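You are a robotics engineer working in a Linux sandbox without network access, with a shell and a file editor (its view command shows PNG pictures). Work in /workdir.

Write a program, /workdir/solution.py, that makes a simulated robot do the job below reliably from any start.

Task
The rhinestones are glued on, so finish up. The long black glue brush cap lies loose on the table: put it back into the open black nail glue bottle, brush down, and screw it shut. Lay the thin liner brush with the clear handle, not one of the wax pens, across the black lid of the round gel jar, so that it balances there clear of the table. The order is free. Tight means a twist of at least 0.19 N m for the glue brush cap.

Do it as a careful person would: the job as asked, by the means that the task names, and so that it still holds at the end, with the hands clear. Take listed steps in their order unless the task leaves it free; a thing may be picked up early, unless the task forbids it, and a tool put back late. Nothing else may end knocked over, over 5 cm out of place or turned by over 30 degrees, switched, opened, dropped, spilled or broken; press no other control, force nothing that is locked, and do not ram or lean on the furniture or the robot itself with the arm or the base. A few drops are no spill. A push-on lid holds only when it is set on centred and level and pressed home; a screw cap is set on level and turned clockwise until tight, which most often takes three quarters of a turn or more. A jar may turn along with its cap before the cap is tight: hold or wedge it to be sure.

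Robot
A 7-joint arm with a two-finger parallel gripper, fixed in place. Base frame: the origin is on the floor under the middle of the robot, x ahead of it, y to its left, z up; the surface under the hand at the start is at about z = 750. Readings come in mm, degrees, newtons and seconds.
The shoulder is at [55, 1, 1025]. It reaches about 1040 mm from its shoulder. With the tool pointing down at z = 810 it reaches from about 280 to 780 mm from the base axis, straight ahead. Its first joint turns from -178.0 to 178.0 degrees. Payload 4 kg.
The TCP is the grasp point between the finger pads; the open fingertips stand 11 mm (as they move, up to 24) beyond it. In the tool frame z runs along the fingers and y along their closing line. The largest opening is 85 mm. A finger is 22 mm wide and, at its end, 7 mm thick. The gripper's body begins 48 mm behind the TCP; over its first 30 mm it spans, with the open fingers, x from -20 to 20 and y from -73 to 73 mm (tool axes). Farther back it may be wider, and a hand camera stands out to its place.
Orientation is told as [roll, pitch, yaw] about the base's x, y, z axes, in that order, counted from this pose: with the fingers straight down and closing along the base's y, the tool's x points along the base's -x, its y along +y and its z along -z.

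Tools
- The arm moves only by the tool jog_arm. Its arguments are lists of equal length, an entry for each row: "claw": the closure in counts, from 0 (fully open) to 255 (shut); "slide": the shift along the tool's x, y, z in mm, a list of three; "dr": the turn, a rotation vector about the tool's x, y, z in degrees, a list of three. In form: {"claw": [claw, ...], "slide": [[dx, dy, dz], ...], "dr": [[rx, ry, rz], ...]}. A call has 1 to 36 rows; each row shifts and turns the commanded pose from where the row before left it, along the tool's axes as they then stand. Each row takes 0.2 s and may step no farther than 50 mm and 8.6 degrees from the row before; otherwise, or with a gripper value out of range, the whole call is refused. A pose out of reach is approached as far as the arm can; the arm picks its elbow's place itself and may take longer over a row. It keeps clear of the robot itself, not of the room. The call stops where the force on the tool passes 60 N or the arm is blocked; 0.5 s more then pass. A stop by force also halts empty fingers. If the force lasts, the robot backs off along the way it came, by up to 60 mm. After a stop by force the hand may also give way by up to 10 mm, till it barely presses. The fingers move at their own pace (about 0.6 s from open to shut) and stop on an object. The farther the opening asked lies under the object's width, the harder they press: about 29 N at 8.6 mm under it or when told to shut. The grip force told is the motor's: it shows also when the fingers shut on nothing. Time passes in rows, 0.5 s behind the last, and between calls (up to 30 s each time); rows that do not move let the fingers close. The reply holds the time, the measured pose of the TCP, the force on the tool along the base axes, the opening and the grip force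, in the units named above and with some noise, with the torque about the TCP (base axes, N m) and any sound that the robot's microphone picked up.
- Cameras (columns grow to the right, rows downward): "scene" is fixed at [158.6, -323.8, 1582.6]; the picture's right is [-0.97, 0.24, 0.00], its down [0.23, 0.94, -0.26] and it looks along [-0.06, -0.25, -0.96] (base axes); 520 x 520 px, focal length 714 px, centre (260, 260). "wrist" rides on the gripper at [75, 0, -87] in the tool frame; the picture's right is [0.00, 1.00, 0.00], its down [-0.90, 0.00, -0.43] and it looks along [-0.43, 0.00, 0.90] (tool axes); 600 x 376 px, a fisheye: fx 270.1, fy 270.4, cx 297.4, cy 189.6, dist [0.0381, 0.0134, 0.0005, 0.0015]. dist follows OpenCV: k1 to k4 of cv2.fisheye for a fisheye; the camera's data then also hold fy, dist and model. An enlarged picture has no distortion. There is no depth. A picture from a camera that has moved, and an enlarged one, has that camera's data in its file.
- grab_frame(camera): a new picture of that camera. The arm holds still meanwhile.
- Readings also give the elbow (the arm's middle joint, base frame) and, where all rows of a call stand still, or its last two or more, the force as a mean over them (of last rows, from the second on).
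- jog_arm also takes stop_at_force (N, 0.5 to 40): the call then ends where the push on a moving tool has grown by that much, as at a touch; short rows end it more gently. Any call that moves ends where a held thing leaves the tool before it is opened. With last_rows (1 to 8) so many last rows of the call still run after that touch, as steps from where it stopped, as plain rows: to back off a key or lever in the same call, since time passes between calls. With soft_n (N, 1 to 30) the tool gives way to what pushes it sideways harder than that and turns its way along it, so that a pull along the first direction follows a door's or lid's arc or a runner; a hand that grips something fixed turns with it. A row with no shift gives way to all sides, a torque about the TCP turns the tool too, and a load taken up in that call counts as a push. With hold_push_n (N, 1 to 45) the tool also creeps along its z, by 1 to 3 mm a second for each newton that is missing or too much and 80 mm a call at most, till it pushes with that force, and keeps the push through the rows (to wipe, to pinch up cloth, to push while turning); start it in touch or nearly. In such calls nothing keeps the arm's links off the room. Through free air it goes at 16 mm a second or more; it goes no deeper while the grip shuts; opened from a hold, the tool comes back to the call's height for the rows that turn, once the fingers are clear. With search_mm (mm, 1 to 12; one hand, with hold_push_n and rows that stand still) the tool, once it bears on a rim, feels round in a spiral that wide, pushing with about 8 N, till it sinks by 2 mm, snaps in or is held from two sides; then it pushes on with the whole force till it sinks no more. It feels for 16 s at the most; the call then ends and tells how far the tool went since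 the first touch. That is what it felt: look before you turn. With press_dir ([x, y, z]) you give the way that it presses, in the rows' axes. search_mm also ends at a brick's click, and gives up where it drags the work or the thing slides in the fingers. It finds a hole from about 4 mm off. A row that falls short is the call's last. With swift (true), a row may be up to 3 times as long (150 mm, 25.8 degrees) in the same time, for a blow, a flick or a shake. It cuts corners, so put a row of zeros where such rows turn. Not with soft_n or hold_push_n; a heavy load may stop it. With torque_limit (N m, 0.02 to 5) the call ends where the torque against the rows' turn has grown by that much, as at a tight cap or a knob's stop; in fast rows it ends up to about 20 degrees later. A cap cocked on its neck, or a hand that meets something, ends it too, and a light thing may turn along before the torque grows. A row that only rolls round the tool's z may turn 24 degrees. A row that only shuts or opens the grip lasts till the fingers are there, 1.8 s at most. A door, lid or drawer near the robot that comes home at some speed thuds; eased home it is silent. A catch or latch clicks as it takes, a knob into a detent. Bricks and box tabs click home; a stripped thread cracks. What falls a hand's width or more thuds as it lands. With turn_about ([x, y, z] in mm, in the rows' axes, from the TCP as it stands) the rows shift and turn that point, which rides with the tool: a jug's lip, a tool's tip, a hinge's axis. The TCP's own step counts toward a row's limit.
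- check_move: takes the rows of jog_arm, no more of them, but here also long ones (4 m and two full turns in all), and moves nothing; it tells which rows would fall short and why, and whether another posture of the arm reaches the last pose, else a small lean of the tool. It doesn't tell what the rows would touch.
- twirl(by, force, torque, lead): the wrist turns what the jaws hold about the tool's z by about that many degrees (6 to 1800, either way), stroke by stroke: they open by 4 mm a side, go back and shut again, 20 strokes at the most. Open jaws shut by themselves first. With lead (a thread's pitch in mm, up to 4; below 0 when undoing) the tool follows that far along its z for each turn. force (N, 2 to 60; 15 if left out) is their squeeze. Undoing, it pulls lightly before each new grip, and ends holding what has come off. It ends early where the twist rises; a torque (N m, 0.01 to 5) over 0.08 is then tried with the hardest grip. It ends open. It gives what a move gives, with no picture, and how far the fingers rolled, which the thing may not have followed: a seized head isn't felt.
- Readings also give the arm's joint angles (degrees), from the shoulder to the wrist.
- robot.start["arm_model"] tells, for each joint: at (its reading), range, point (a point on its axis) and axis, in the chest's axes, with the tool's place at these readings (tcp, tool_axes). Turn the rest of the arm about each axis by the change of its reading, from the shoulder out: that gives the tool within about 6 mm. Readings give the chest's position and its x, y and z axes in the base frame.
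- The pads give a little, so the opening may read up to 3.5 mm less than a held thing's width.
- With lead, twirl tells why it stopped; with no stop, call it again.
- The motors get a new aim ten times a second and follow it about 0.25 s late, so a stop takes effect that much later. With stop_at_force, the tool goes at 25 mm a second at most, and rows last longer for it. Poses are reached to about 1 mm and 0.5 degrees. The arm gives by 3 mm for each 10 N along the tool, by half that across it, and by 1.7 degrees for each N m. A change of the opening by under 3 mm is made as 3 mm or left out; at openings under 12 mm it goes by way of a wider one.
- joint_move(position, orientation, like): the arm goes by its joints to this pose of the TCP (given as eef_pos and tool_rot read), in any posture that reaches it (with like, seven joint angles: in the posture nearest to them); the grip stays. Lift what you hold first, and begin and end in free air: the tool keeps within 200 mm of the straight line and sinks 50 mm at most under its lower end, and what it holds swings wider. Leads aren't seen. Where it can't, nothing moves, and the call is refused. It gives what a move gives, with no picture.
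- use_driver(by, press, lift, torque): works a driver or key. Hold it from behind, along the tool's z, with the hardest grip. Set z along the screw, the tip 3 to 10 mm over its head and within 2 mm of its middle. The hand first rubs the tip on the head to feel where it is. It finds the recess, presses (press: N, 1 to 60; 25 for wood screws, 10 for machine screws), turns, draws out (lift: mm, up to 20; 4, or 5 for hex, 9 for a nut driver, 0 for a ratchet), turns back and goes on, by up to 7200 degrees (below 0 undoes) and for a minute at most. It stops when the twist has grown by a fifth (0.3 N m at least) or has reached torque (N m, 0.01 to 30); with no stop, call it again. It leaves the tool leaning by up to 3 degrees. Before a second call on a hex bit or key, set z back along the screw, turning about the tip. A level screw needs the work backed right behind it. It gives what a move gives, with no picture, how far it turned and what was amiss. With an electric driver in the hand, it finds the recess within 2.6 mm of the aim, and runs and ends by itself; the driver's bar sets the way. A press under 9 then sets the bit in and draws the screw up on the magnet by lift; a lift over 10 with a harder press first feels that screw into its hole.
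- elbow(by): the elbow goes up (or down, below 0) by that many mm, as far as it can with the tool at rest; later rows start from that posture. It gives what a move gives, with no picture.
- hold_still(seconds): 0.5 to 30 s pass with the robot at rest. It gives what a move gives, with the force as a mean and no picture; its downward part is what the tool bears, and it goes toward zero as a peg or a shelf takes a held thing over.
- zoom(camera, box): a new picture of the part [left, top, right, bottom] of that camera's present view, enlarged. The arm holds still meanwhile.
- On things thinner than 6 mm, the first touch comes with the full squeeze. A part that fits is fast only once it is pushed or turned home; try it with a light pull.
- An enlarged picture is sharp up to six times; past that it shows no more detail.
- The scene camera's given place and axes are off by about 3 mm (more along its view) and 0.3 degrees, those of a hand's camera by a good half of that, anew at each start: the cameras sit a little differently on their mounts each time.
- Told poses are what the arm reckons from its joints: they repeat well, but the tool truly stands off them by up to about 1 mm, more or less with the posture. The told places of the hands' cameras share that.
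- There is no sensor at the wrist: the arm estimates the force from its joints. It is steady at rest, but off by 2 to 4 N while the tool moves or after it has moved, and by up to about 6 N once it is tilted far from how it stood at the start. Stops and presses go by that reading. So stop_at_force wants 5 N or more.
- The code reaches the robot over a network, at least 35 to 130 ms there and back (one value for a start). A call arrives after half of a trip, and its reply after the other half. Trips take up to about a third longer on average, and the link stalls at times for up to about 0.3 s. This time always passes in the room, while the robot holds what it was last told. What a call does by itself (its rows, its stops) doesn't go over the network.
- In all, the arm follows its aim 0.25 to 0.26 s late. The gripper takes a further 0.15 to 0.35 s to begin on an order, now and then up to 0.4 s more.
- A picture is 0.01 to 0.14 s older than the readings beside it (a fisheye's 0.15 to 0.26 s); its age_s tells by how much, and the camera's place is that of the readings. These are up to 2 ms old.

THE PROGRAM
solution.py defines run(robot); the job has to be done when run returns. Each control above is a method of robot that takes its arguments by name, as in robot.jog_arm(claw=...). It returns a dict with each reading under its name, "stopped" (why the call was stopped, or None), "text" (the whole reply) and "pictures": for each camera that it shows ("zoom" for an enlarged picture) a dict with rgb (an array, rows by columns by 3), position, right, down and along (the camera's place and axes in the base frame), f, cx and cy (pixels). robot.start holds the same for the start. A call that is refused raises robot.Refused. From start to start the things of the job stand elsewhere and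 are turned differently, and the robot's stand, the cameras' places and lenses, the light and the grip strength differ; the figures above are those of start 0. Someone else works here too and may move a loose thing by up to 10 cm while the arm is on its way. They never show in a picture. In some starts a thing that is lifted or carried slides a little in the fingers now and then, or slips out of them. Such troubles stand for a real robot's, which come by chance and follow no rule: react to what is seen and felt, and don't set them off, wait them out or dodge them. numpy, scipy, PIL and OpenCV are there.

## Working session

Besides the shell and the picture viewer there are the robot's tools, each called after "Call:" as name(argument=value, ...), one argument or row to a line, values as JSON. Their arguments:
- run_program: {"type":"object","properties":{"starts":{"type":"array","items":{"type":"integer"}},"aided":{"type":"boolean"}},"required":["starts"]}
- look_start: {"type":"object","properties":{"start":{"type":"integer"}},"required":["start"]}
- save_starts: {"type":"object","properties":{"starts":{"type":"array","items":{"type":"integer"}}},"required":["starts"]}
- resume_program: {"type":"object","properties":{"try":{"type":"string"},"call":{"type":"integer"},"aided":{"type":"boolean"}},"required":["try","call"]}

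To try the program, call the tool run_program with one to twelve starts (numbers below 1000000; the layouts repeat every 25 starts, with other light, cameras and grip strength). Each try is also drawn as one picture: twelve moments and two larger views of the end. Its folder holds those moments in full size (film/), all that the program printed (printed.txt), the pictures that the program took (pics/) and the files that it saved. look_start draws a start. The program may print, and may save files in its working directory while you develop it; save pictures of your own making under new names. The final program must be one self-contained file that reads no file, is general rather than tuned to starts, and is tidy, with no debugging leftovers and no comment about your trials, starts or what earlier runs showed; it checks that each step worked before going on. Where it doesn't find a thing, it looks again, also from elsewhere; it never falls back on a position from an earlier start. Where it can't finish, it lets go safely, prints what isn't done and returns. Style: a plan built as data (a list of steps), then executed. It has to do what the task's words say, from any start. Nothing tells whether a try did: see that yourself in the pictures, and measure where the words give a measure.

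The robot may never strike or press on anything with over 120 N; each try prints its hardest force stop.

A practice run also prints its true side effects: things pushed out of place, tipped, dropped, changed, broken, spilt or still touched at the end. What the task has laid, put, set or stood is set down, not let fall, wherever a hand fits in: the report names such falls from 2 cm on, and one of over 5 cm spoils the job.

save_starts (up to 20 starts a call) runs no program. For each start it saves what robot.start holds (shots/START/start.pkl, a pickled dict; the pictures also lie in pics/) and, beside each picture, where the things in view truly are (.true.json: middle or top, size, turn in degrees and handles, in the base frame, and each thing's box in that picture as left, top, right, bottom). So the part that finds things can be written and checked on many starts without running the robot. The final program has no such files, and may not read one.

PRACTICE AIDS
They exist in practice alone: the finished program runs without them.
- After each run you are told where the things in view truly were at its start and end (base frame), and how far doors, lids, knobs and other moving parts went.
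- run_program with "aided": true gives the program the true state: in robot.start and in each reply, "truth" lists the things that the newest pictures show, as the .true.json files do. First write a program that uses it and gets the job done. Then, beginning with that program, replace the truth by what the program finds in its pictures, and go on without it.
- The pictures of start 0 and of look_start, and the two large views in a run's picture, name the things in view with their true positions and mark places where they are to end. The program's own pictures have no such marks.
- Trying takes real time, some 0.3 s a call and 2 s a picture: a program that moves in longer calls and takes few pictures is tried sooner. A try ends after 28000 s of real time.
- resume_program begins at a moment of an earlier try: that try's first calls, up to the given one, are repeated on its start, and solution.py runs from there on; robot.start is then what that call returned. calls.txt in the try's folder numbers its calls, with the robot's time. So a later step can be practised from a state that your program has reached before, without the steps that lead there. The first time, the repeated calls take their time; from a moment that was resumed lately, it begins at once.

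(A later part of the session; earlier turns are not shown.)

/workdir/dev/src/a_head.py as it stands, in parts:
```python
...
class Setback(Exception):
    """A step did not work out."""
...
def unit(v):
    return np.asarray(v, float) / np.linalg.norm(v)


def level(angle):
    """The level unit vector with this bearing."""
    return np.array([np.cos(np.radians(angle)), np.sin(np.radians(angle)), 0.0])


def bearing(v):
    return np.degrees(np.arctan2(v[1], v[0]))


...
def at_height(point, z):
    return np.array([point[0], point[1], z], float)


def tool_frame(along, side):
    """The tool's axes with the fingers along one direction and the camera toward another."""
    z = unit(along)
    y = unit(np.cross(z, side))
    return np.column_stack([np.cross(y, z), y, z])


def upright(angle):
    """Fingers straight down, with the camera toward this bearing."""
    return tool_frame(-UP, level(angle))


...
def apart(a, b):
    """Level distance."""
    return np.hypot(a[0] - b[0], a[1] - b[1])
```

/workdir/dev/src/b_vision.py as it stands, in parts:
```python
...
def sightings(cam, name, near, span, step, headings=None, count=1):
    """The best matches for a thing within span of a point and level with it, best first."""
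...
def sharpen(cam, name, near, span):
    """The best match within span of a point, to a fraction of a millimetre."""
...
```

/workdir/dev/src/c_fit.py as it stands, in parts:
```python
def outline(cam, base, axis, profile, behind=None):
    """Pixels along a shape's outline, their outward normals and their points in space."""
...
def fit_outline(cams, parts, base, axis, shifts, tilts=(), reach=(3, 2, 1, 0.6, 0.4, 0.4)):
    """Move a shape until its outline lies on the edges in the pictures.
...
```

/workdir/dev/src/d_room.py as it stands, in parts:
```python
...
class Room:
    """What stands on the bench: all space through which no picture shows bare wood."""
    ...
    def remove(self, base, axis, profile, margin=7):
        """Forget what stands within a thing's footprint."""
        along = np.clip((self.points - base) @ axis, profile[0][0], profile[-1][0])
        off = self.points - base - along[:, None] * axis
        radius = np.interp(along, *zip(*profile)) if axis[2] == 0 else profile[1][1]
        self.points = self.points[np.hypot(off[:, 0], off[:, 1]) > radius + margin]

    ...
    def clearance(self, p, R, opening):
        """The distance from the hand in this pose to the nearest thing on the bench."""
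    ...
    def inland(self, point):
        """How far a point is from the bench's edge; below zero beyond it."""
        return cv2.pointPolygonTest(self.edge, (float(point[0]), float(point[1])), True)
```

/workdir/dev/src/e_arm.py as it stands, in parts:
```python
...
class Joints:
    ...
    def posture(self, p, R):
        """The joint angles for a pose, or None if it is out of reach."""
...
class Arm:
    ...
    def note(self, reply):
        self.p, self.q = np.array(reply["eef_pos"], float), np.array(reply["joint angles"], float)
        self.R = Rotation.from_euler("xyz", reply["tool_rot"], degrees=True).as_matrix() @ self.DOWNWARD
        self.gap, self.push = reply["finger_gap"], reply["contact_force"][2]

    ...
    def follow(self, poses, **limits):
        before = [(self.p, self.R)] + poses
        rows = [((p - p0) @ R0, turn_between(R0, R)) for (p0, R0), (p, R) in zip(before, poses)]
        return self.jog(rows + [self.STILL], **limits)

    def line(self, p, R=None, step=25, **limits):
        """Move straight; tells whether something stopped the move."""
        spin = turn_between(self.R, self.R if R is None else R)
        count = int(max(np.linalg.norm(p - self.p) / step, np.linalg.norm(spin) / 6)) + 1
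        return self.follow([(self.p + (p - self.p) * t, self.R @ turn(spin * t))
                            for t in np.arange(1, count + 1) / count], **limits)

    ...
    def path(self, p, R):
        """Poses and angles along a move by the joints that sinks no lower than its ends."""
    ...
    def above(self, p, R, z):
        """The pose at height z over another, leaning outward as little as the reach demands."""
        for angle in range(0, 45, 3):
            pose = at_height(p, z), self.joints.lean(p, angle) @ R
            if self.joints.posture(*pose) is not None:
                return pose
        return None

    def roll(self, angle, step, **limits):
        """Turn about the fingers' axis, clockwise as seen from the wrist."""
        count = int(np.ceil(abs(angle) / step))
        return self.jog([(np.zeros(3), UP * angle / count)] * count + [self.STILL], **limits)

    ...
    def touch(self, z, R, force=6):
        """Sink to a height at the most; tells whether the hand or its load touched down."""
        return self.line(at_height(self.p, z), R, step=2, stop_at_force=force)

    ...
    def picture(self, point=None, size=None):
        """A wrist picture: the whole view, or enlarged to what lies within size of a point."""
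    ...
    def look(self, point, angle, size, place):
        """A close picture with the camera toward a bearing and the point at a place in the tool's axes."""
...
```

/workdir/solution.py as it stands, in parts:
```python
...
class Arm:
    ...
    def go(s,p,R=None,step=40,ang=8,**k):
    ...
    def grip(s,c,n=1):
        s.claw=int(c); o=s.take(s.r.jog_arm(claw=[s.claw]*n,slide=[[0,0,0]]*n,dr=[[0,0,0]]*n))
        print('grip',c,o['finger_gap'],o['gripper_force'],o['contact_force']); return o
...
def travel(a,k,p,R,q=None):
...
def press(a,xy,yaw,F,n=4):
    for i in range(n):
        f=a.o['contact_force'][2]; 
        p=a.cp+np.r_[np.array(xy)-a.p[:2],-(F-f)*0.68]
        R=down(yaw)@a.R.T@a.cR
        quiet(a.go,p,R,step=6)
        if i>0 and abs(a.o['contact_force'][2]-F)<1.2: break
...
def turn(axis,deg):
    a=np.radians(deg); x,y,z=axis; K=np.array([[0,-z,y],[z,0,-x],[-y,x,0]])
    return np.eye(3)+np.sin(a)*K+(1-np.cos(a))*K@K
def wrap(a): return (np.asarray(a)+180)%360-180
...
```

```bash
cd /workdir/dev; cat > src/f_find.py <<'EOF'
# ---------------------------------------------------------------- finding the things

HOVER = TABLE + 148     # the hand travels at this height or above

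# For a close look: how much to show around the thing, and its place in the tool's axes.
CLOSE_LOOKS = {"bottle": (50, (0, 0, 125)), "capped bottle": (70, (0, 0, 110)),
               "cap": (85, (30, 0, 145)), "liner": (110, (30, 0, 160)), "jar": (55, (50, 0, 120))}


class Job:
    """The arm, and what is known about the bench."""

    def __init__(self, robot):
        self.robot, self.arm = robot, Arm(robot)
        self.joints = self.arm.joints
        self.surveys = 0
        self.centre = self.room = None
        self.views = []
        self.seen = {}
        self.rest = None    # the pose in which the thing in the hand was taken

    def scene(self):
        return self.robot.grab_frame(camera="scene")["pictures"]["scene"]


def work_centre(job):
    """A point amid the things: in front of the jar, else where the scene camera looks."""
    cam, shoulder = job.scene(), job.joints.shoulder
    aim = cam["position"] + cam["along"] * (LID - cam["position"][2]) / cam["along"][2]
    jar = sightings(cam, "jar", aim, 400, 1.5)[0]
    toward = jar.at if jar.score > 0.4 else aim
    return shoulder + np.clip(apart(toward, shoulder) - 60, 500, 620) * level(job.joints.outward(toward))


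def survey(job):
    """Take wide pictures from three places, other ones each time, and map what stands where."""
    if job.centre is None:
        job.centre = work_centre(job)
    radius, outward = apart(job.centre, job.joints.shoulder), job.joints.outward(job.centre)
    job.arm.grip(85)
    job.views = []
    for swing, back in ((-22, 20), (22, 20), (0, 50)):
        angle = outward + swing + (4, 8, -4)[job.surveys % 3]
        spot = job.joints.shoulder + (radius - back) * level(angle)
        job.arm.travel(at_height(spot, TABLE + 290), upright(angle))
        job.views.insert(0, job.arm.picture())
    job.room = Room(job.views, job.centre)
    job.surveys += 1


def candidates(job, name):
    """Likely places of a thing, from one overview after another."""
    tried = []
    for cam in job.views + [None]:
        cam = cam or job.scene()
        found = sightings(cam, name, at_height(job.centre, KINDS[name].height), 330, 1.5, count=5)
        found = [sightings(cam, name, s.at, 6, 1.0, [bearing(s.heading)])[0] for s in found]
        for rough in sorted(found, key=lambda s: -s.score)[:2]:
            if (rough.score > 0.35 and job.room.inland(rough.at) > -15
                    and all(apart(rough.at, other) > 20 for other in tried)):
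                tried.append(rough.at)
                yield rough


def camera_side(job, thing):
    """The bearing along a lying thing that the wrist takes most easily."""
    outward = level(job.joints.outward(thing.at))
    return bearing(thing.heading if thing.heading @ outward > 0 else -thing.heading)


def inspect(job, name, rough):
    """Look at a likely place from close by."""
    size, place = CLOSE_LOOKS[name]
    lying = KINDS[name].heading_step < 360
    angle = camera_side(job, rough) if lying else job.joints.outward(rough.at)
    return recognise(job.arm.look(rough.at, angle, size, place), name, rough.at, 25)


def find(job, name):
    for rough in candidates(job, name):
        seen = inspect(job, name, rough)
        if seen:
            job.seen[name] = seen
            return
    raise Setback(f"no {name} in sight")


def gauge_bottle(job):
    """Two looks from opposite sides fix the bottle's place and the camera's place on the hand."""
    arm, bottle = job.arm, job.seen["bottle"]
    rows, spots = [], []
    for side in (90, -90):
        cam = arm.look(bottle.at, job.joints.outward(bottle.at) + side, *CLOSE_LOOKS["bottle"])
        seen = recognise(cam, "bottle", bottle.at, 12)
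        if not seen:
            raise Setback("the bottle is no longer there")
        base = fit_outline([cam], [(BOTTLE, 1, None)], at_height(seen.at, TABLE), UP, np.eye(3))[0]
        rows.append(np.hstack([np.eye(3)[:, :2], -arm.R]))
        spots.append(base - TABLE * UP)
    x, y, *error = np.linalg.lstsq(np.vstack(rows), np.concatenate(spots), rcond=None)[0]
    if np.linalg.norm(error) > 7:
        raise Setback("the two looks at the bottle disagree")
    arm.eye = arm.eye + error
    job.seen["bottle"] = bottle._replace(at=np.array([x, y, bottle.at[2]]))
    job.room.remove(np.array([x, y, TABLE]), UP, BOTTLE)
    job.room.add(np.array([x, y, TABLE]), UP, BOTTLE)
    DBG(job, 'bottle', x, y, error)  #D


EOF
cat > src/g_cap.py <<'EOF'
# ---------------------------------------------------------------- picking up and laying down

def cost_of_descent(job, p, R, opening):
    """How cramped the way down to a pose is; infinite if the arm cannot take it."""
    poses = [(p + height * UP, R) for height in (0, 15, 30)]
    if any(job.joints.posture(*pose) is None for pose in poses) or not job.arm.above(p, R, HOVER):
        return np.inf
    gap = min(job.room.clearance(*pose, opening) for pose in poses + [(p + 55 * UP, R)])
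    return max(0, 14 - gap) if gap > 3 else np.inf


def cheapest(options, complaint):
    """The best of some (cost, choice) pairs."""
    cost, choice = min(options, key=lambda option: option[0], default=(np.inf, None))
    if cost == np.inf:
        raise Setback(complaint)
    return choice


def fingertip_drop(R, opening):
    """How far the lowest corner of the fingertips is below the TCP."""
    return np.abs(R[2]) @ [11, opening / 2 + 5, 24.1]


def low_grip(point, R, opening):
    """The TCP's place for closing on a point with the fingertips just clear of the table."""
    return point + R[:, 2] * (TABLE + 1 + fingertip_drop(R, opening) - point[2]) / R[2, 2]


def come_down(job, p, R):
    """Travel to above a pose and sink until it is 30 mm below."""
    job.arm.travel(*job.arm.above(p, R, HOVER))
    job.arm.go(p + 30 * UP, R, stop_at_force=12)


def rise(job, z=HOVER):
    """Lift the hand straight up, as far as the reach allows, and on to this height."""
    arm = job.arm
    if arm.p[2] < z - 3:
        p, R = arm.p, arm.R
        arm.line(at_height(p, min(z, p[2] + 30)), R, step=8)
        arm.line(*(arm.above(p, R, z) or (at_height(p, z), R)), step=15)


def pick_up(job, name, along, R, opening, width):
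    """Take a lying thing at a point along it, after a last look from just above.

    Returns the thing's centre and heading in the tool's axes.
    """
    arm, thing = job.arm, job.seen[name]
    arm.grip(opening)
    come_down(job, low_grip(thing.at + along * thing.heading, R, opening), R)
    seen = recognise(arm.picture(thing.at, CLOSE_LOOKS[name][0]), name, thing.at, 10)
    if not seen or apart(seen.at, thing.at) > 6 or seen.heading @ thing.heading < 0.99:
        raise Setback(f"the {name} is no longer where it was")
    DBG(job, 'last look', seen, seen.at - thing.at)  #D
    R = turn(UP * wrap(bearing(seen.heading) - bearing(thing.heading))) @ R
    p = low_grip(seen.at + along * seen.heading, R, opening)
    arm.go(p + 7 * UP, R, exact=True, stop_at_force=8)
    if not arm.touch(p[2] - 7, R) or arm.p[2] > p[2] + 2.5:
        raise Setback("the fingers did not come down on the table")
    table = arm.p[2] - fingertip_drop(arm.R, opening)
    DBG(job, 'touch', table, arm.p - p)  #D
    arm.line(at_height(p, arm.p[2] + 1.2), R)
    arm.grip(0)
    DBG(job, 'grip', arm.gap)  #D
    if abs(arm.gap - width) > 0.15 * width:
        raise Setback(f"the fingers did not close on the {name}")
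    centre = (seen.at + (table - TABLE) * UP - arm.p) @ arm.R * [1, 0, 1]
    heading = unit(seen.heading @ arm.R * [1, 0, 1])
    job.rest = arm.p, arm.R
    return centre, heading


# ---------------------------------------------------------------- the cap

CAP_OPENING = 30


def insertion(job, top, axis):
    """The cost and orientation for setting the cap on, held with this top and axis in the tool's axes."""
    bottle = job.seen["bottle"].at
    tilt = np.arctan2(axis[2], -axis[0])
    options = []
    for swing in range(-100, 101, 10):
        R = tool_frame(np.cos(tilt) * level(job.joints.outward(bottle) + swing) - np.sin(tilt) * UP, UP)
        p = at_height(bottle, LOOSE) - R @ top
        postures = [job.joints.posture(p + height * UP, R) for height in (-5, 45, 95)]
        if any(q is None for q in postures):
            continue
        gap = job.room.clearance(p - 5 * UP, R, 40)
        leeway = min(min(job.joints.leeway(q), abs(q[5])) for q in postures)
        cost = max(0, 20 - gap) + max(0, 22 - leeway) + abs(swing) / 20
        options.append((cost if gap > 4 else np.inf, R))
    return min(options, key=lambda option: option[0], default=(np.inf, None))


def cap_grips(job):
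    """Costs of the ways to take the cap from the side so that it can be set on the bottle."""
    cap = job.seen["cap"]
    for tilt in np.radians([15, 20, 10, 5]):
        R = tool_frame(np.sin(tilt) * cap.heading - np.cos(tilt) * UP, -cap.heading)
        for from_top in (18, 13, 24, 30, 35):
            p = low_grip(cap.at + (from_top - 30) * cap.heading, R, CAP_OPENING)
            cost = cost_of_descent(job, p, R, CAP_OPENING)
            if cost < np.inf:
                cost += insertion(job, (cap.at - 30 * cap.heading - p) @ R, cap.heading @ R)[0]
            yield cost + abs(np.degrees(tilt) - 15) / 3 + abs(from_top - 18) / 4, (from_top - 30, R)


def take_cap(job):
    cap = job.seen["cap"]
    job.room.remove(cap.at - 30 * cap.heading, cap.heading, HANDLE + BRUSH)
    along, R = cheapest(cap_grips(job), "no room to take the cap")
    DBG(job, 'cap grip', along + 30, np.degrees(np.arccos(-R[2, 2])), min(c for c, _ in cap_grips(job)))  #D
    centre, axis = pick_up(job, "cap", along, R, CAP_OPENING, 2 * CAP_RADIUS)
    job.arm.load = [centre - 30 * axis, centre + (CAP_LENGTH - 30) * axis]
    rise(job)


def held_cap(job, cam):
    """Measure anew how the cap sits in the fingers."""
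    arm = job.arm
    top, tip = (arm.p + arm.R @ end for end in arm.load)
    axis, across = unit(tip - top), arm.R[:, 1]
    parts = [(HANDLE, 1, None), (BRUSH, -1, HANDLE), (STICKER, -1, None)]
    top, axis, share = fit_outline([cam], parts, top, axis, np.eye(3), (across, np.cross(axis, across)))
    load = [(end - arm.p) @ arm.R for end in (top, top + CAP_LENGTH * axis)]
    DBG(job, 'held', share, load[0] - arm.load[0], load[1] - arm.load[1], arm.gap)  #D
    SAVE(cam, [(top, axis, p[0]) for p in parts])  #D
    arm.load = load


def cap_pose(job, R, spot, z):
    """The pose near R that holds the cap upright over a spot with its top at height z."""
    top, tip = job.arm.load
    R = turn(np.degrees(np.cross(R @ unit(tip - top), -UP))) @ R
    return at_height(spot, z) - R @ top, R


def set_cap_on(job):
    arm, spot = job.arm, job.seen["bottle"].at
    top, tip = arm.load
    R = cheapest([insertion(job, top, unit(tip - top))], "no room to set the cap on")
    arm.travel(*cap_pose(job, R, spot, MOUTH + CAP_LENGTH + 40))
    DBG(job, 'hover', arm.q)  #D
    held_cap(job, arm.picture(arm.p + arm.R @ (0.7 * top + 0.3 * tip), 65))
    arm.go(*cap_pose(job, R, spot, MOUTH + CAP_LENGTH + 5), exact=True, stop_at_force=8)
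    for _ in range(2):
        cam = arm.picture(arm.p + arm.R @ (0.6 * top + 0.4 * tip), 70)
        held_cap(job, cam)
        base, _, share = fit_outline([cam], [(BOTTLE, 1, None)], at_height(spot, TABLE), UP, np.eye(3)[:2])
        DBG(job, 'bottle in view', share, base - job.seen["bottle"].at)  #D
        SAVE(cam, [(base, UP, BOTTLE)])  #D
        spot = base
        arm.go(*cap_pose(job, R, spot, MOUTH + CAP_LENGTH + 3), exact=True)
    p, R = cap_pose(job, R, spot, LOOSE)
    if arm.line(p + 9 * UP, R, step=3, stop_at_force=6):
        raise Setback("the brush missed the bottle's mouth")
    arm.go(p + 8 * UP, R, exact=True)
    touched = arm.touch(p[2] - 6, R)
    DBG(job, 'set on', touched, arm.p - p)  #D
    SAVE(arm.picture(at_height(spot, LOOSE - 35), 70), [])  #D
    arm.grip(24)
    arm.grip(40)
    job.seen["sticker"] = Sighting(at_height(spot, LOOSE), UP, 1)
    arm.go(arm.p + 75 * UP, R, step=10)


def sticker_ray(job):
    """The line of sight to the sticker on the cap's top, as a point and a direction."""
    near = job.seen["sticker"].at
    cam = job.arm.picture(near, 25)
    seen = recognise(cam, "sticker", near, 14)
    if not seen:
        raise Setback("the cap is not on the bottle")
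    DBG(job, 'sticker', seen.score, quiet=True)  #D
    return seen.at, unit(seen.at - cam["position"])


def gauge_top(job, swing):
    """Fix the cap's top from two sides, turning the open hand by swing in between."""
    sights = [sticker_ray(job)]
    job.arm.roll(swing, 20)
    sights.append(sticker_ray(job))
    across = [np.eye(3) - np.outer(ray, ray) for _, ray in sights]
    top = np.linalg.solve(sum(across), sum(A @ point for A, (point, _) in zip(across, sights)))
    job.seen["sticker"] = Sighting(top, UP, 1)
    DBG(job, 'top', top, top - job.seen['bottle'].at, [np.linalg.norm(A @ (top - point)) for A, (point, _) in zip(across, sights)])  #D
    return top


STROKE = 240


def screw_down(job):
    """Turn the cap under a light push until it sinks no more."""
    arm, top = job.arm, job.seen["sticker"].at
    outward = job.joints.outward(top)
    R = upright(outward + STROKE / 2)
    arm.travel(at_height(top, HOVER), upright(outward - STROKE / 2))
    arm.grip(36)
    top = gauge_top(job, -STROKE)
    axis = job.seen["bottle"].at
    arm.go(at_height(axis, HOVER), upright(outward + STROKE / 2 - 90))
    arm.go(at_height(axis, top[2] - 8), arm.R, exact=True, stop_at_force=8)
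    arm.grip(0)
    arm.grip(32)
    for stroke in range(7):
        arm.go(at_height(axis, top[2] - 8), R, exact=True)
        arm.grip(0)
        if abs(arm.gap - 2 * CAP_RADIUS) > 3:
            raise Setback("the fingers did not close on the cap")
        idle = arm.push
        arm.press(axis, R, idle + 10)
        z = arm.p[2]  #D
        arm.roll(STROKE, 10)
        DBG(job, 'stroke', arm.p[2] - z, arm.push - idle, arm.p - axis)  #D
        arm.press(arm.p, arm.R, idle)
        arm.grip(32)
        before, top = top[2], gauge_top(job, -STROKE)
        axis = top
        if top[2] < HOME + 1.5 and before - top[2] < 1.2:
            return
    raise Setback("the cap does not go down its thread")


def tighten(job):
    """Press on the cap with the shut fingertips, so that the table holds the bottle, and turn."""
    arm, top = job.arm, job.seen["sticker"].at
    R = upright(job.joints.outward(top) + 60)
    arm.go(at_height(top, top[2] + 36), arm.R)
    arm.grip(0)
    arm.go(at_height(top, top[2] + 27), R, exact=True)
    idle = arm.push
    arm.press(top, R, idle + 50)
    DBG(job, 'pressed', idle, arm.push, arm.p - top)  #D
    for _ in range(4):
        stopped = arm.roll(20, 2.5)
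        DBG(job, 'turned', stopped, arm.push, arm.p - top, arm.reply['wrist_torque'])  #D
    arm.press(top, arm.R, idle)
    arm.go(at_height(top, HOVER), arm.R)
    arm.grip(36)
    gauge_top(job, -150)


EOF
cat > src/h_liner.py <<'EOF'
# ---------------------------------------------------------------- the liner brush

LINER_OPENING = 24


def laying(job, R, middle):
    """The cost and pose for laying the liner on the lid, as it was taken in orientation R."""
    jar = job.seen["jar"].at
    options = []
    for swing in range(-180, 180, 15):
        turned = turn(swing * UP) @ R
        p = jar + LINER_RADIUS * UP - turned @ middle
        ends = jar + np.linspace(-85, 85, 35)[:, None] * level(bearing(turned[:, 0]))
        tall = job.room.points[job.room.points[:, 2] > LID - 12][::3]
        free = np.linalg.norm(tall[:, None, :2] - ends[:, :2], axis=-1).min(initial=30)
        cost = cost_of_descent(job, p, turned, LINER_OPENING) + (30 - free) / 2 + abs(swing) / 90
        options.append((cost if free > 6 else np.inf, (p, turned)))
    return min(options, key=lambda option: option[0])


def liner_grips(job):
    """Costs of the ways to take the liner from above."""
    liner = job.seen["liner"]
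    for along in (-5, 7, -17, 19, -29, -41):
        for side in (liner.heading, -liner.heading):
            for lean in (0, 6, 12, 20):
                R = tool_frame(job.joints.lean(liner.at, lean) @ -UP, side)
                p = low_grip(liner.at + along * liner.heading, R, LINER_OPENING)
                cost = cost_of_descent(job, p, R, LINER_OPENING) + abs(along + 5) / 4 + lean / 3
                yield cost - side @ level(job.joints.outward(p)), (along, R)


def take_liner(job):
    liner, jar = job.seen["liner"], job.seen["jar"]
    job.room.remove(liner.at, liner.heading, LINER)
    job.room.remove(at_height(jar.at, TABLE), UP, JAR)
    job.room.add(at_height(jar.at, TABLE), UP, JAR)
    along, R = cheapest(liner_grips(job), "no room to take the liner")
    DBG(job, 'liner grip', along, np.degrees(np.arccos(-R[2, 2])), min(c for c, _ in liner_grips(job)))  #D
    centre, axis = pick_up(job, "liner", along, R, LINER_OPENING, 2 * LINER_RADIUS)
    job.arm.load = [centre - 77 * axis, centre + 77 * axis]
    rise(job)


def lay_liner(job):
    arm, jar = job.arm, job.seen["jar"]
    job.room.remove(at_height(jar.at, TABLE), UP, JAR)
    end, tip = arm.load
    p, R = cheapest([laying(job, job.rest[1], end + 0.47 * (tip - end))], "no room over the jar")
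    come_down(job, p, R)
    cam = arm.picture(jar.at, 90)
    DBG(job, 'jar under', sharpen(cam, 'jar', jar.at, 15), jar.at)  #D
    arm.go(p + 6 * UP, R, exact=True, stop_at_force=8)
    touched = arm.touch(p[2] - 4, R)
    DBG(job, 'laid', touched, arm.p - p)  #D
    arm.line(arm.p + 0.6 * UP, R)
    arm.grip(14)
    arm.grip(LINER_OPENING)
    rise(job)
    arm.grip(85)
    arm.look(jar.at, bearing(R[:, 0]), 110, (30, 0, 140))
    DBG(job, 'end')  #D


EOF
cat > src/i_plan.py <<'EOF'
# ---------------------------------------------------------------- the plan

PLAN = [
    (survey,), (find, "bottle"), (gauge_bottle,), (find, "cap"), (take_cap,), (set_cap_on,), (screw_down,), (tighten,),
    (survey,), (find, "jar"), (find, "liner"), (take_liner,), (lay_liner,)]


def run(robot):
    job = Job(robot)
    for action, *arguments in PLAN:
        DBG(job, '--', action.__name__, *arguments)  #D
        action(job, *arguments)
EOF
cat > debug.py <<'EOF'


# ---- development wrapper
import time as _time
_n = [0]
_truth = {}
def _f(x):
    if isinstance(x, Sighting): return f"<{_f(x.at)} {bearing(x.heading):.1f} s{x.score:.2f}>"
    if isinstance(x, (float, np.floating)): return f"{x:.2f}"
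    if isinstance(x, (np.ndarray, list, tuple)): return "[" + " ".join(_f(v) for v in x) + "]"
    return str(x)
def DBG(job, *items, quiet=False):
    t = ""
    if _truth.pop('new', None):
        c, b, l = (_truth.get(k) for k in ('glue brush cap', 'nail glue bottle', 'liner brush'))
        if c: t += f" C{c['centre']}t{c['tilt']}"
        if b: t += f" B{b['centre'][:2]}y{b['yaw']}t{b['tilt']}"
        if b and c and c['tilt'] < 20: t += f" rel{(c['yaw'] - b['yaw']) % 360}"
        if l and not c: t += f" L{l['centre']}y{l['yaw']}t{l['tilt']}"
    print(f"{Spy.calls:3d}", *[_f(x) for x in items], t.replace('.0', ''), flush=True)
def SAVE(cam, items):
    im = cv2.convertScaleAbs(cam['rgb'][..., ::-1].copy(), alpha=1.4)
    for base, axis, prof in items:
        for u, v in outline(cam, base, axis, prof)[0].astype(int): im[v, u] = (0, 255, 0)
    _n[0] += 1; cv2.imwrite(f"dbg_{Spy.calls:03d}_{_n[0]}.png", im)
class Spy:
    calls = 0
    def __init__(s, robot): s._r = robot; s.start = robot.start; s.Refused = robot.Refused
    def __getattr__(s, name):
        def call(**k):
            o = getattr(s._r, name)(**k); Spy.calls += 1
            if o.get('truth') and o.get('pictures'):
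                _truth.clear(); _truth.update({t['name']: t for t in o['truth']}); _truth['new'] = True
            if name == 'joint_move': print('    joint_move', o['joint angles'])
            odd = [l for l in o['text'].split('\n') if 'sound' in l.lower() or 'heard' in l.lower()]
            if odd or (o['stopped'] and 'stop_at_force' not in k): print(f'{Spy.calls:3d}    !', odd, o['stopped'])
            return o
        return call
_note = Arm.note
def _noted(self, reply): self.reply = reply; _note(self, reply)
Arm.note = _noted
_recognise = recognise
def recognise(cam, name, near, span):
    seen = _recognise(cam, name, near, span)
    if name != 'sticker' or not seen: DBG(None, '  recognise', name, seen or ('NO', sharpen(cam, name, near, span)))
    return seen
_run = run
def run(robot):
    t = _time.process_time()
    try: _run(Spy(robot))
    finally: print('cpu', round(_time.process_time() - t), 'calls', Spy.calls)
EOF
cat > build.sh <<'EOF'
#!/bin/bash
cd /workdir/dev
if [ "$1" = final ]; then cat src/*.py | grep -v '#D$' > ../solution.py; else cat src/*.py debug.py "$@" > ../solution.py; fi
python3 -m py_compile ../solution.py && wc -l ../solution.py
EOF
chmod +x build.sh; ./build.sh
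```

```text
1117 ../solution.py
```

Call:
run_program(
  starts=[0],
  aided=true,
)

```text
start 0: the program crashed; ended at 119 s after 67 calls; force stops 0; side effects: glue bottle tipped; glue bottle was pushed out of place; something was spilt; picture: runs/022_start0/film.png
truly, at the start (base frame, mm): nail glue bottle middle [237.0, -559.0, 778.0], turned -118.0 degrees; liner brush middle [131.0, -574.0, 755.0], turned -67.0 degrees; gel jar lid middle [116.0, -646.0, 789.0], turned 0.0 degrees; direction slider middle [-140.0, -503.0, 825.0], slid to 0.0 (shut 0.0, open 14.0); drill power switch middle [-132.0, -543.0, 822.0], turned to -13.0 degrees (shut -13.0, open 13.0); primer brush cap middle [75.0, -533.0, 787.0], turned 8.0 degrees; speed dial middle [-191.0, -542.0, 826.0], turned to 0.0 degrees (shut 0.0, open 270.0); nail drill control box middle [-170.0, -525.0, 785.0], turned 0.0 degrees; primer bottle middle [75.0, -533.0, 774.0], turned 8.0 degrees; blue wax pen middle [56.0, -533.0, 756.0], turned 97.0 degrees; cotton swab middle [71.0, -486.0, 752.0], turned 102.0 degrees; builder gel jar middle [116.0, -646.0, 770.0], turned 0.0 degrees; coiled cord middle [161.0, -405.0, 678.0]; glue brush cap middle [280.0, -567.0, 759.0], turned 0.0 degrees; gel curing lamp middle [-180.0, -825.0, 800.0], turned 0.0 degrees
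truly, at the end (base frame, mm): nail glue bottle middle [202.0, -582.0, 762.0], turned -52.0 degrees; liner brush middle [131.0, -574.0, 755.0], turned -67.0 degrees; gel jar lid middle [116.0, -646.0, 789.0], turned 0.0 degrees; glue brush cap middle [263.0, -537.0, 759.0], turned 164.0 degrees; primer brush cap middle [75.0, -533.0, 787.0], turned 8.0 degrees; builder gel jar middle [116.0, -646.0, 770.0], turned 0.0 degrees; pearl wax pen middle [349.0, -480.0, 755.0], turned -67.0 degrees; primer bottle middle [75.0, -533.0, 774.0], turned 8.0 degrees; cotton swab middle [71.0, -486.0, 752.0], turned 102.0 degrees; blue wax pen middle [56.0, -533.0, 756.0], turned 97.0 degrees; quilted arm rest middle [216.0, -792.0, 772.0]; coiled cord middle [161.0, -405.0, 678.0]; paper towel middle [460.0, -669.0, 751.0], its own corners [[531.0, -706.0, 750.0], [531.0, -706.0, 751.0], [427.0, -741.0, 751.0], [427.0, -741.0, 750.0]], 53% lying open; nail drill handpiece middle [547.0, -465.0, 766.0], turned 0.0 degrees; handpiece cradle middle [550.0, -465.0, 761.0], turned 0.0 degrees; drill power switch middle [-132.0, -543.0, 822.0], turned to -13.0 degrees (shut -13.0, open 13.0)
truly, parts that move: direction slider slides from 0 (shut) to 14 (open) mm: 0 at the start, 0 to 0 on the way, 0 at the end; drill power switch turns from -13 (shut) to 13 (open) degrees: -13 at the start, -13 to -13 on the way, -13 at the end; speed dial turns from 0 (shut) to 270 (open) degrees: 0 at the start, 0 to 0 on the way, 0 at the end; dust collector switch turns from -13 (shut) to 13 (open) degrees: -13 at the start, -13 to -13 on the way, -13 at the end; sanding band turns from 0 (shut) to 360 (open) degrees: -0 at the start, -0 to -0 on the way, -0 at the end; rhinestone box lid turns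 from 0 (shut) to 115 (open) degrees: -0 at the start, -0 to -0 on the way, -0 at the end
    joint_move [-71.0, 44.6, 2.6, 65.8, -1.7, 69.7, -88.9]
 19   recognise bottle <[232.02 -562.53 780.00] 0.0 s0.91>  C[280, -567, 759]t90 B[237, -559]y-118t0
 19 bottle 236.92 -559.35 [-4.30 1.48 2.64] 
 19 -- find cap 
 21   recognise cap <[279.62 -585.53 759.00] 89.0 s0.76>  C[280, -567, 759]t90 B[237, -559]y-118t0
 21 -- take_cap 
 21 cap grip 13 5.00 7.12 
 25   recognise cap <[279.82 -586.13 759.00] 89.0 s0.66>  C[280, -567, 759]t90 B[237, -559]y-118t0
 25 last look <[279.82 -586.13 759.00] 89.0 s0.66> [0.20 -0.60 0.00] 
 29 touch 749.20 [0.80 -0.58 -1.77] 
 31 grip 18.40 
 33 -- set_cap_on 
    joint_move [-38.6, 54.6, 3.2, 115.6, -73.5, -79.5, 8.8]
 36 hover [-38.50 54.60 3.20 115.60 -73.50 -79.50 8.80] 
 37 held 0.78 [-3.07 -0.15 -1.16] [-2.92 -0.46 0.45] 17.90  C[237, -557, 892]t2 B[202, -582]y-52t94 rel23
 41 held 0.71 [-0.07 -0.04 0.15] [-0.07 -0.26 0.17] 17.90  C[237, -559, 860]t1 B[202, -582]y-52t94 rel23
 41 bottle in view 0.08 [-1.37 3.31 -30.00] 
 45 held 0.70 [-0.12 -0.06 -0.08] [-0.14 0.18 -0.23] 17.90  C[235, -554, 858]t1 B[202, -582]y-52t94 rel23
 45 bottle in view 0.04 [-4.51 0.94 -30.00] 
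 53 set on False [-0.75 0.54 -6.18] 
 57 -- screw_down  C[232, -556, 805]t1 B[202, -582]y-52t94 rel23
    joint_move [-92.7, 51.8, -44.8, 66.4, -140.8, -71.7, 33.9]
    joint_move [-89.0, 50.7, -36.6, 66.4, -117.5, -47.7, 8.1]
    joint_move [-84.2, 48.8, -25.9, 67.1, -87.5, -17.3, -25.7]
    joint_move [-80.0, 47.0, -16.0, 67.7, -50.5, 17.8, -64.9]
    joint_move [-75.4, 45.2, -5.4, 68.4, -24.2, 45.8, -94.4]
    joint_move [-71.6, 44.1, 2.7, 68.1, -2.0, 67.9, -118.5]
 67   recognise sticker [NO <[220.21 -540.40 858.00] 0.0 s0.28>]  C[263, -537, 759]t90 B[202, -582]y-52t94
cpu 10 calls 67
Traceback (most recent call last):
  File "solution.py", line 1116, in run
    try: _run(Spy(robot))
         ~~~~^^^^^^^^^^^^
  File "solution.py", line 1066, in run
    action(job, *arguments)
    ~~~~~~^^^^^^^^^^^^^^^^^
  File "solution.py", line 947, in screw_down
    top = gauge_top(job, -STROKE)
  File "solution.py", line 927, in gauge_top
    sights = [sticker_ray(job)]
              ~~~~~~~~~~~^^^^^
  File "solution.py", line 920, in sticker_ray
    raise Setback("the cap is not on the bottle")
<run_path>.Setback: the cap is not on the bottle
```

```bash
cd /workdir; cat runs/022_start0/printed.txt | head -30; cat runs/022_start0/calls.txt | sed -n 1,70p | tr '\n' ';'; ls runs/022_start0 runs/022_start0/film
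```

```text
  0 -- survey 
  8 -- find bottle  C[280, -567, 759]t90 B[237, -559]y-118t0
 10   recognise bottle <[239.42 -562.53 780.00] 0.0 s0.91>  C[280, -567, 759]t90 B[237, -559]y-118t0
 10 -- gauge_bottle 
 12   recognise bottle <[240.02 -556.93 780.00] 0.0 s0.91>  C[280, -567, 759]t90 B[237, -559]y-118t0
    joint_move [-87.4, 49.5, -33.8, 63.8, 25.6, 75.1, 47.4]
    joint_move [-82.6, 47.5, -23.2, 63.9, 17.5, 74.3, 11.3]
    joint_move [-77.9, 46.0, -12.5, 64.3, 9.5, 73.2, -24.2]
    joint_move [-75.5, 45.3, -6.6, 64.6, 4.7, 71.9, -59.8]
    joint_move [-71.0, 44.6, 2.6, 65.8, -1.7, 69.7, -88.9]
 19   recognise bottle <[232.02 -562.53 780.00] 0.0 s0.91>  C[280, -567, 759]t90 B[237, -559]y-118t0
 19 bottle 236.92 -559.35 [-4.30 1.48 2.64] 
 19 -- find cap 
 21   recognise cap <[279.62 -585.53 759.00] 89.0 s0.76>  C[280, -567, 759]t90 B[237, -559]y-118t0
 21 -- take_cap 
 21 cap grip 13 5.00 7.12 
 25   recognise cap <[279.82 -586.13 759.00] 89.0 s0.66>  C[280, -567, 759]t90 B[237, -559]y-118t0
 25 last look <[279.82 -586.13 759.00] 89.0 s0.66> [0.20 -0.60 0.00] 
 29 touch 749.20 [0.80 -0.58 -1.77] 
 31 grip 18.40 
 33 -- set_cap_on 
    joint_move [-38.6, 54.6, 3.2, 115.6, -73.5, -79.5, 8.8]
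 36 hover [-38.50 54.60 3.20 115.60 -73.50 -79.50 8.80] 
 37 held 0.78 [-3.07 -0.15 -1.16] [-2.92 -0.46 0.45] 17.90  C[237, -557, 892]t2 B[202, -582]y-52t94 rel23
 41 held 0.71 [-0.07 -0.04 0.15] [-0.07 -0.26 0.17] 17.90  C[237, -559, 860]t1 B[202, -582]y-52t94 rel23
 41 bottle in view 0.08 [-1.37 3.31 -30.00] 
 45 held 0.70 [-0.12 -0.06 -0.08] [-0.14 0.18 -0.23] 17.90  C[235, -554, 858]t1 B[202, -582]y-52t94 rel23
 45 bottle in view 0.04 [-4.51 0.94 -30.00] 
 53 set on False [-0.75 0.54 -6.18] 
 57 -- screw_down  C[232, -556, 805]t1 B[202, -582]y-52t94 rel23
1 0.1 s grab_frame;2 1.2 s jog_arm;3 4.4 s jog_arm;4 4.5 s grab_frame;5 8.4 s jog_arm;6 8.5 s grab_frame;7 10.9 s jog_arm;8 11.1 s grab_frame;9 13.7 s jog_arm;10 13.9 s zoom;11 17.6 s jog_arm;12 17.7 s zoom;13 19.9 s joint_move;14 22.6 s joint_move;15 25.2 s joint_move;16 27.8 s joint_move;17 30.0 s joint_move;18 30.8 s jog_arm;19 30.9 s zoom;20 37.8 s jog_arm;21 38.0 s zoom;22 41.6 s jog_arm;23 42.8 s jog_arm;24 47.3 s jog_arm;25 47.5 s zoom;26 50.4 s jog_arm;27 51.4 s jog_arm;28 52.4 s jog_arm;29 54.8 s jog_arm;30 55.9 s jog_arm;31 57.0 s jog_arm;32 58.7 s jog_arm;33 60.9 s jog_arm;34 66.7 s jog_arm;35 72.8 s joint_move;36 73.7 s jog_arm;37 73.8 s zoom;38 76.0 s jog_arm;39 77.0 s jog_arm;40 78.0 s jog_arm;41 78.2 s zoom;42 79.3 s jog_arm;43 80.3 s jog_arm;44 81.3 s jog_arm;45 81.5 s zoom;46 82.6 s jog_arm;47 83.7 s jog_arm;48 84.7 s jog_arm;49 88.1 s jog_arm;50 89.1 s jog_arm;51 90.1 s jog_arm;52 91.2 s jog_arm;53 93.4 s jog_arm;54 93.5 s zoom;55 94.8 s jog_arm;56 96.0 s jog_arm;57 98.4 s jog_arm;58 104.2 s jog_arm;59 105.3 s joint_move;60 107.5 s joint_move;61 109.9 s joint_move;62 112.7 s joint_move;63 115.0 s joint_move;64 117.0 s joint_move;65 117.8 s jog_arm;66 118.9 s jog_arm;67 119.0 s zoom;runs/022_start0:
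calls.txt
dbg_037_1.png
dbg_041_2.png
dbg_041_3.png
dbg_045_4.png
dbg_045_5.png
dbg_054_6.png
film
film.png
pics
printed.txt
solution.py

runs/022_start0/film:
00_0s.png
01_8s.png
02_20s.png
03_25s.png
04_38s.png
05_52s.png
06_67s.png
07_78s.png
08_89s.png
09_95s.png
10_110s.png
11_119s.png
```

View /workdir/runs/022_start0/film.png

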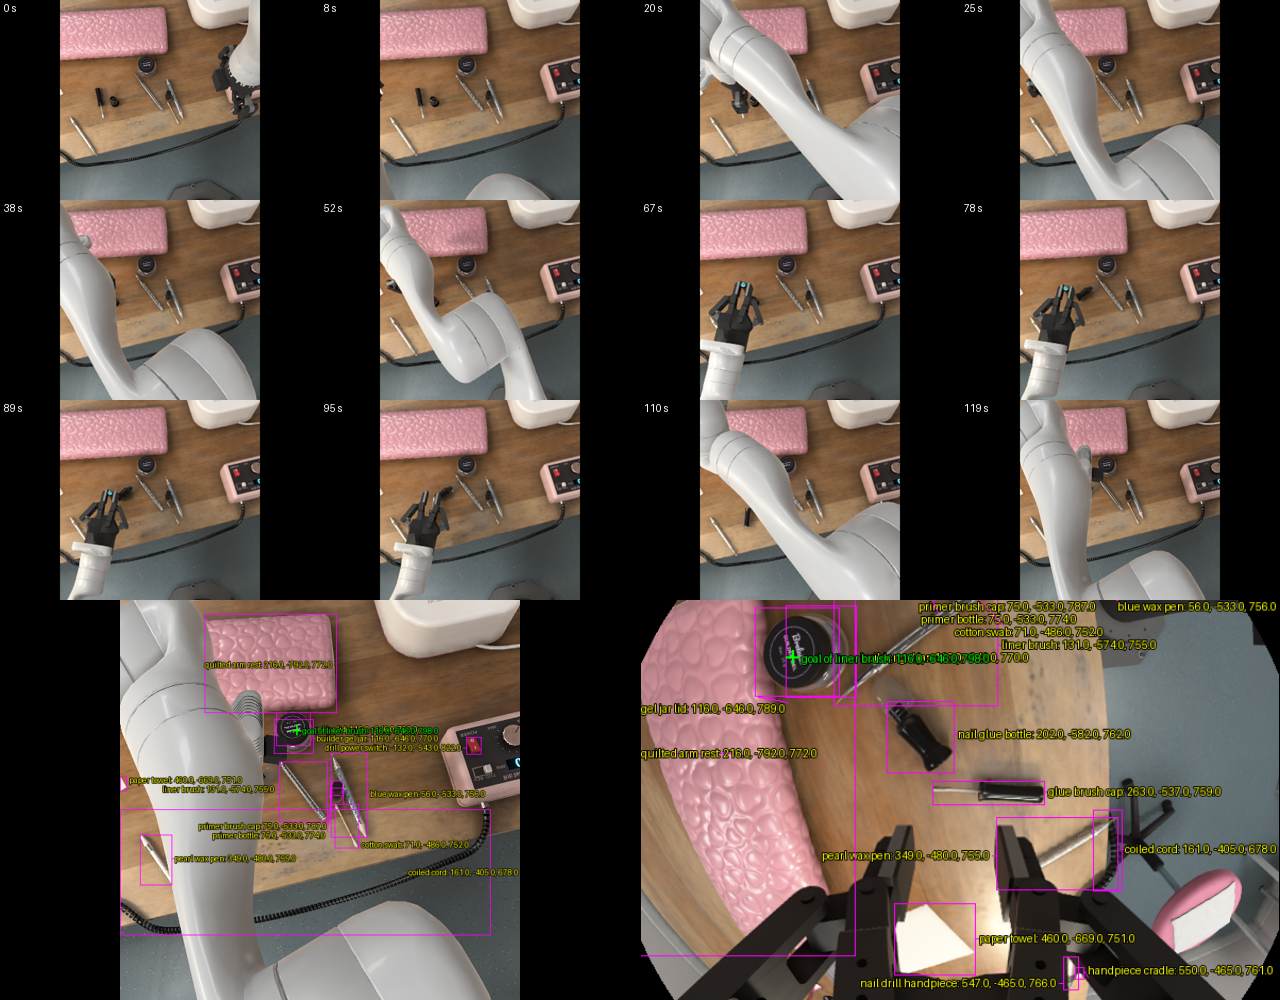

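```bash
cd /workdir; grep -h -E "travel|^go" runs/009_start0/printed.txt | cut -c1-220 | head -30; echo; grep -h -E "travel" runs/019_start0/printed.txt runs/008_start0/printed.txt| cut -c1-220; python3 - <<'EOF'
import json,glob
print(open('/workdir/runs/022_start0/pics/010_zoom.json').read()[:600])
EOF
```

```text
go [ 227.3 -544.5  853.3] err [0.1 0.2 0.4] [ 0.01 -0.02  0.1 ] F [0.6, 4.5, -0.2] gap 17.9 None q [-100.6, 61.9, -18.1, 134.1, 24.9, -80.3, 21.3]
go [ 227.3 -544.5  838.3] err [0.9 0.  6.3] [-0.3  -0.08  0.11] F [-0.4, 3.3, 1.7] gap 17.9 stopped in row 8: the force on the tool changed by as much as was asked; the commanded pose now lies on the row's line, as far a
go [ 199.7 -503.5  856.4] err [-2.22  0.17 -3.56] [0.65 0.89 0.46] F [0.5, 2.7, 0.0] gap 40.0 None q [-103.4, 63.6, -13.0, 141.3, 31.5, -88.5, 23.5]
go [ 199.7 -503.5  936.4] err [-0.32 -0.43 -3.36] [0.66 0.86 0.46] F [-0.1, 3.0, -1.3] gap 40.0 None q [-104.3, 46.2, -15.8, 144.1, 28.6, -76.8, 14.9]
travel 21 [ 237. -559.  920.] err [ 0.3 -0.1 -4.5] [0.4 0.7 0.3] None [-71.3, 44.0, 2.0, 65.0, -0.9, 71.6, -106.7] [ -72.   43.    0.   65.   -0.   71. -108.] [0.7, -0.8, 0.0]

travel 29 [ 260. -560.  950.] err [-0.2  0.3 -0.9] [-0.15  0.12 -0.02] None [-110.9, 84.4, -34.5, 119.9, -125.9, 98.2, -136.2] [-110.   83.  -34.  121. -127.   99. -137.] [0.4, 4.3, 2.3]
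travel 27 [ 131. -574.  880.] err [-1.5  0.   0.3] [ 0.05  0.13 -0.2 ] None [-75.1, 44.8, 15.6, 71.4, -11.8, 65.4, -155.9] [ -83.   44.    0.   71.    0.   64. -164.] [0.3, 0.1, 0.0]
travel 14 [ 280.3 -601.1  856.3] err [ 0.06 -0.16  0.47] [ 0.1   0.19 -0.02] None [-73.5, 74.0, -14.0, 14.1, 8.4, 106.5, -20.1] [-72.  73.  -0.  16.  -5. 105. -18.] [1.0, -1.2, 0.2]
travel 15 [ 228.5 -543.3  953.3] err [ 0.17 -0.22  1.12] [ 0.14 -0.04 -0.21] None [-102.9, 42.6, -22.7, 136.7, 21.6, -66.1, 13.3] [-86.  40.   0. 137.  27. -73.  -1.] [-0.3, 2.7, -1.5]
travel 21 [ 237. -559.  920.] err [ 0.5 -0.5 -0.3] [0.4 0.  0.3] None [-69.5, 43.7, 6.4, 64.9, -4.7, 72.0, -104.1] [ -72.   43.    0.   65.   -0.   71. -108.] [-0.3, 0.4, -0.7]Traceback (most recent call last):
  File "<stdin>", line 2, in <module>
FileNotFoundError: [Errno 2] No such file or directory: '/workdir/runs/022_start0/pics/010_zoom.json'
```

```bash
cd /workdir/dev; cat > x1.py <<'EOF'
def run(robot):
    a=Arm(robot); J=a.joints
    def say(t): print(t,np.round(a.q),np.round(a.p),flush=True)
    def pose(b,r,z,side): return at_height(J.shoulder+r*level(b),z),upright(b+side)
    def rows(p,R): a.follow([m[:2] for m in a.path(p,R)])
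    say('start')
    a.jog([a.STILL]*10); say('still')
    rows(*pose(-102,560,1040,0)); say('j7=0')
    a.jog([a.STILL]*10); say('still')
    rows(*pose(-60,560,1040,0)); say('b-60')
    a.jog([a.STILL]*10); say('still')
    rows(*pose(-102,560,1040,0)); say('b-102')
    rows(*pose(-72,586,950,0)); say('b-72')
    for k in range(3): a.roll(-40,6); say('roll slow')
    for k in range(6): a.roll(40,6); say('roll slow')
    for k in range(2): a.roll(-120,20); say('roll fast')
    a.roll(120,20); say('roll fast')
    a.note(robot.elbow(by=100)); say('elbow up')
    a.line(a.p+[0,0,10]); say('line')
    a.roll(-120,20); say('roll fast')
    a.note(robot.elbow(by=100)); say('elbow up')
    a.line(a.p+[0,0,10]); say('line')
    a.jog([a.STILL]*10); say('still')
    for k in range(3):
        a.line(a.p+[0,0,50],step=5); a.line(a.p-[0,0,50],step=5); say('up down')
    a.roll(120,20); say('roll fast')
    for sw in (0,-30,30,-60,60):
        R=tool_frame(np.cos(.26)*level(-72+sw)-np.sin(.26)*UP,UP); p=pose(-72,586,1000,0)[0]
        if J.posture(p,R) is None: continue
        rows(p,R); say(f'flat {sw} want {np.round(J.posture(p,R))}')
        rows(*pose(-72,586,1000,0)); say('back')
EOF
./build.sh x1.py
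```

```text
1148 ../solution.py
```

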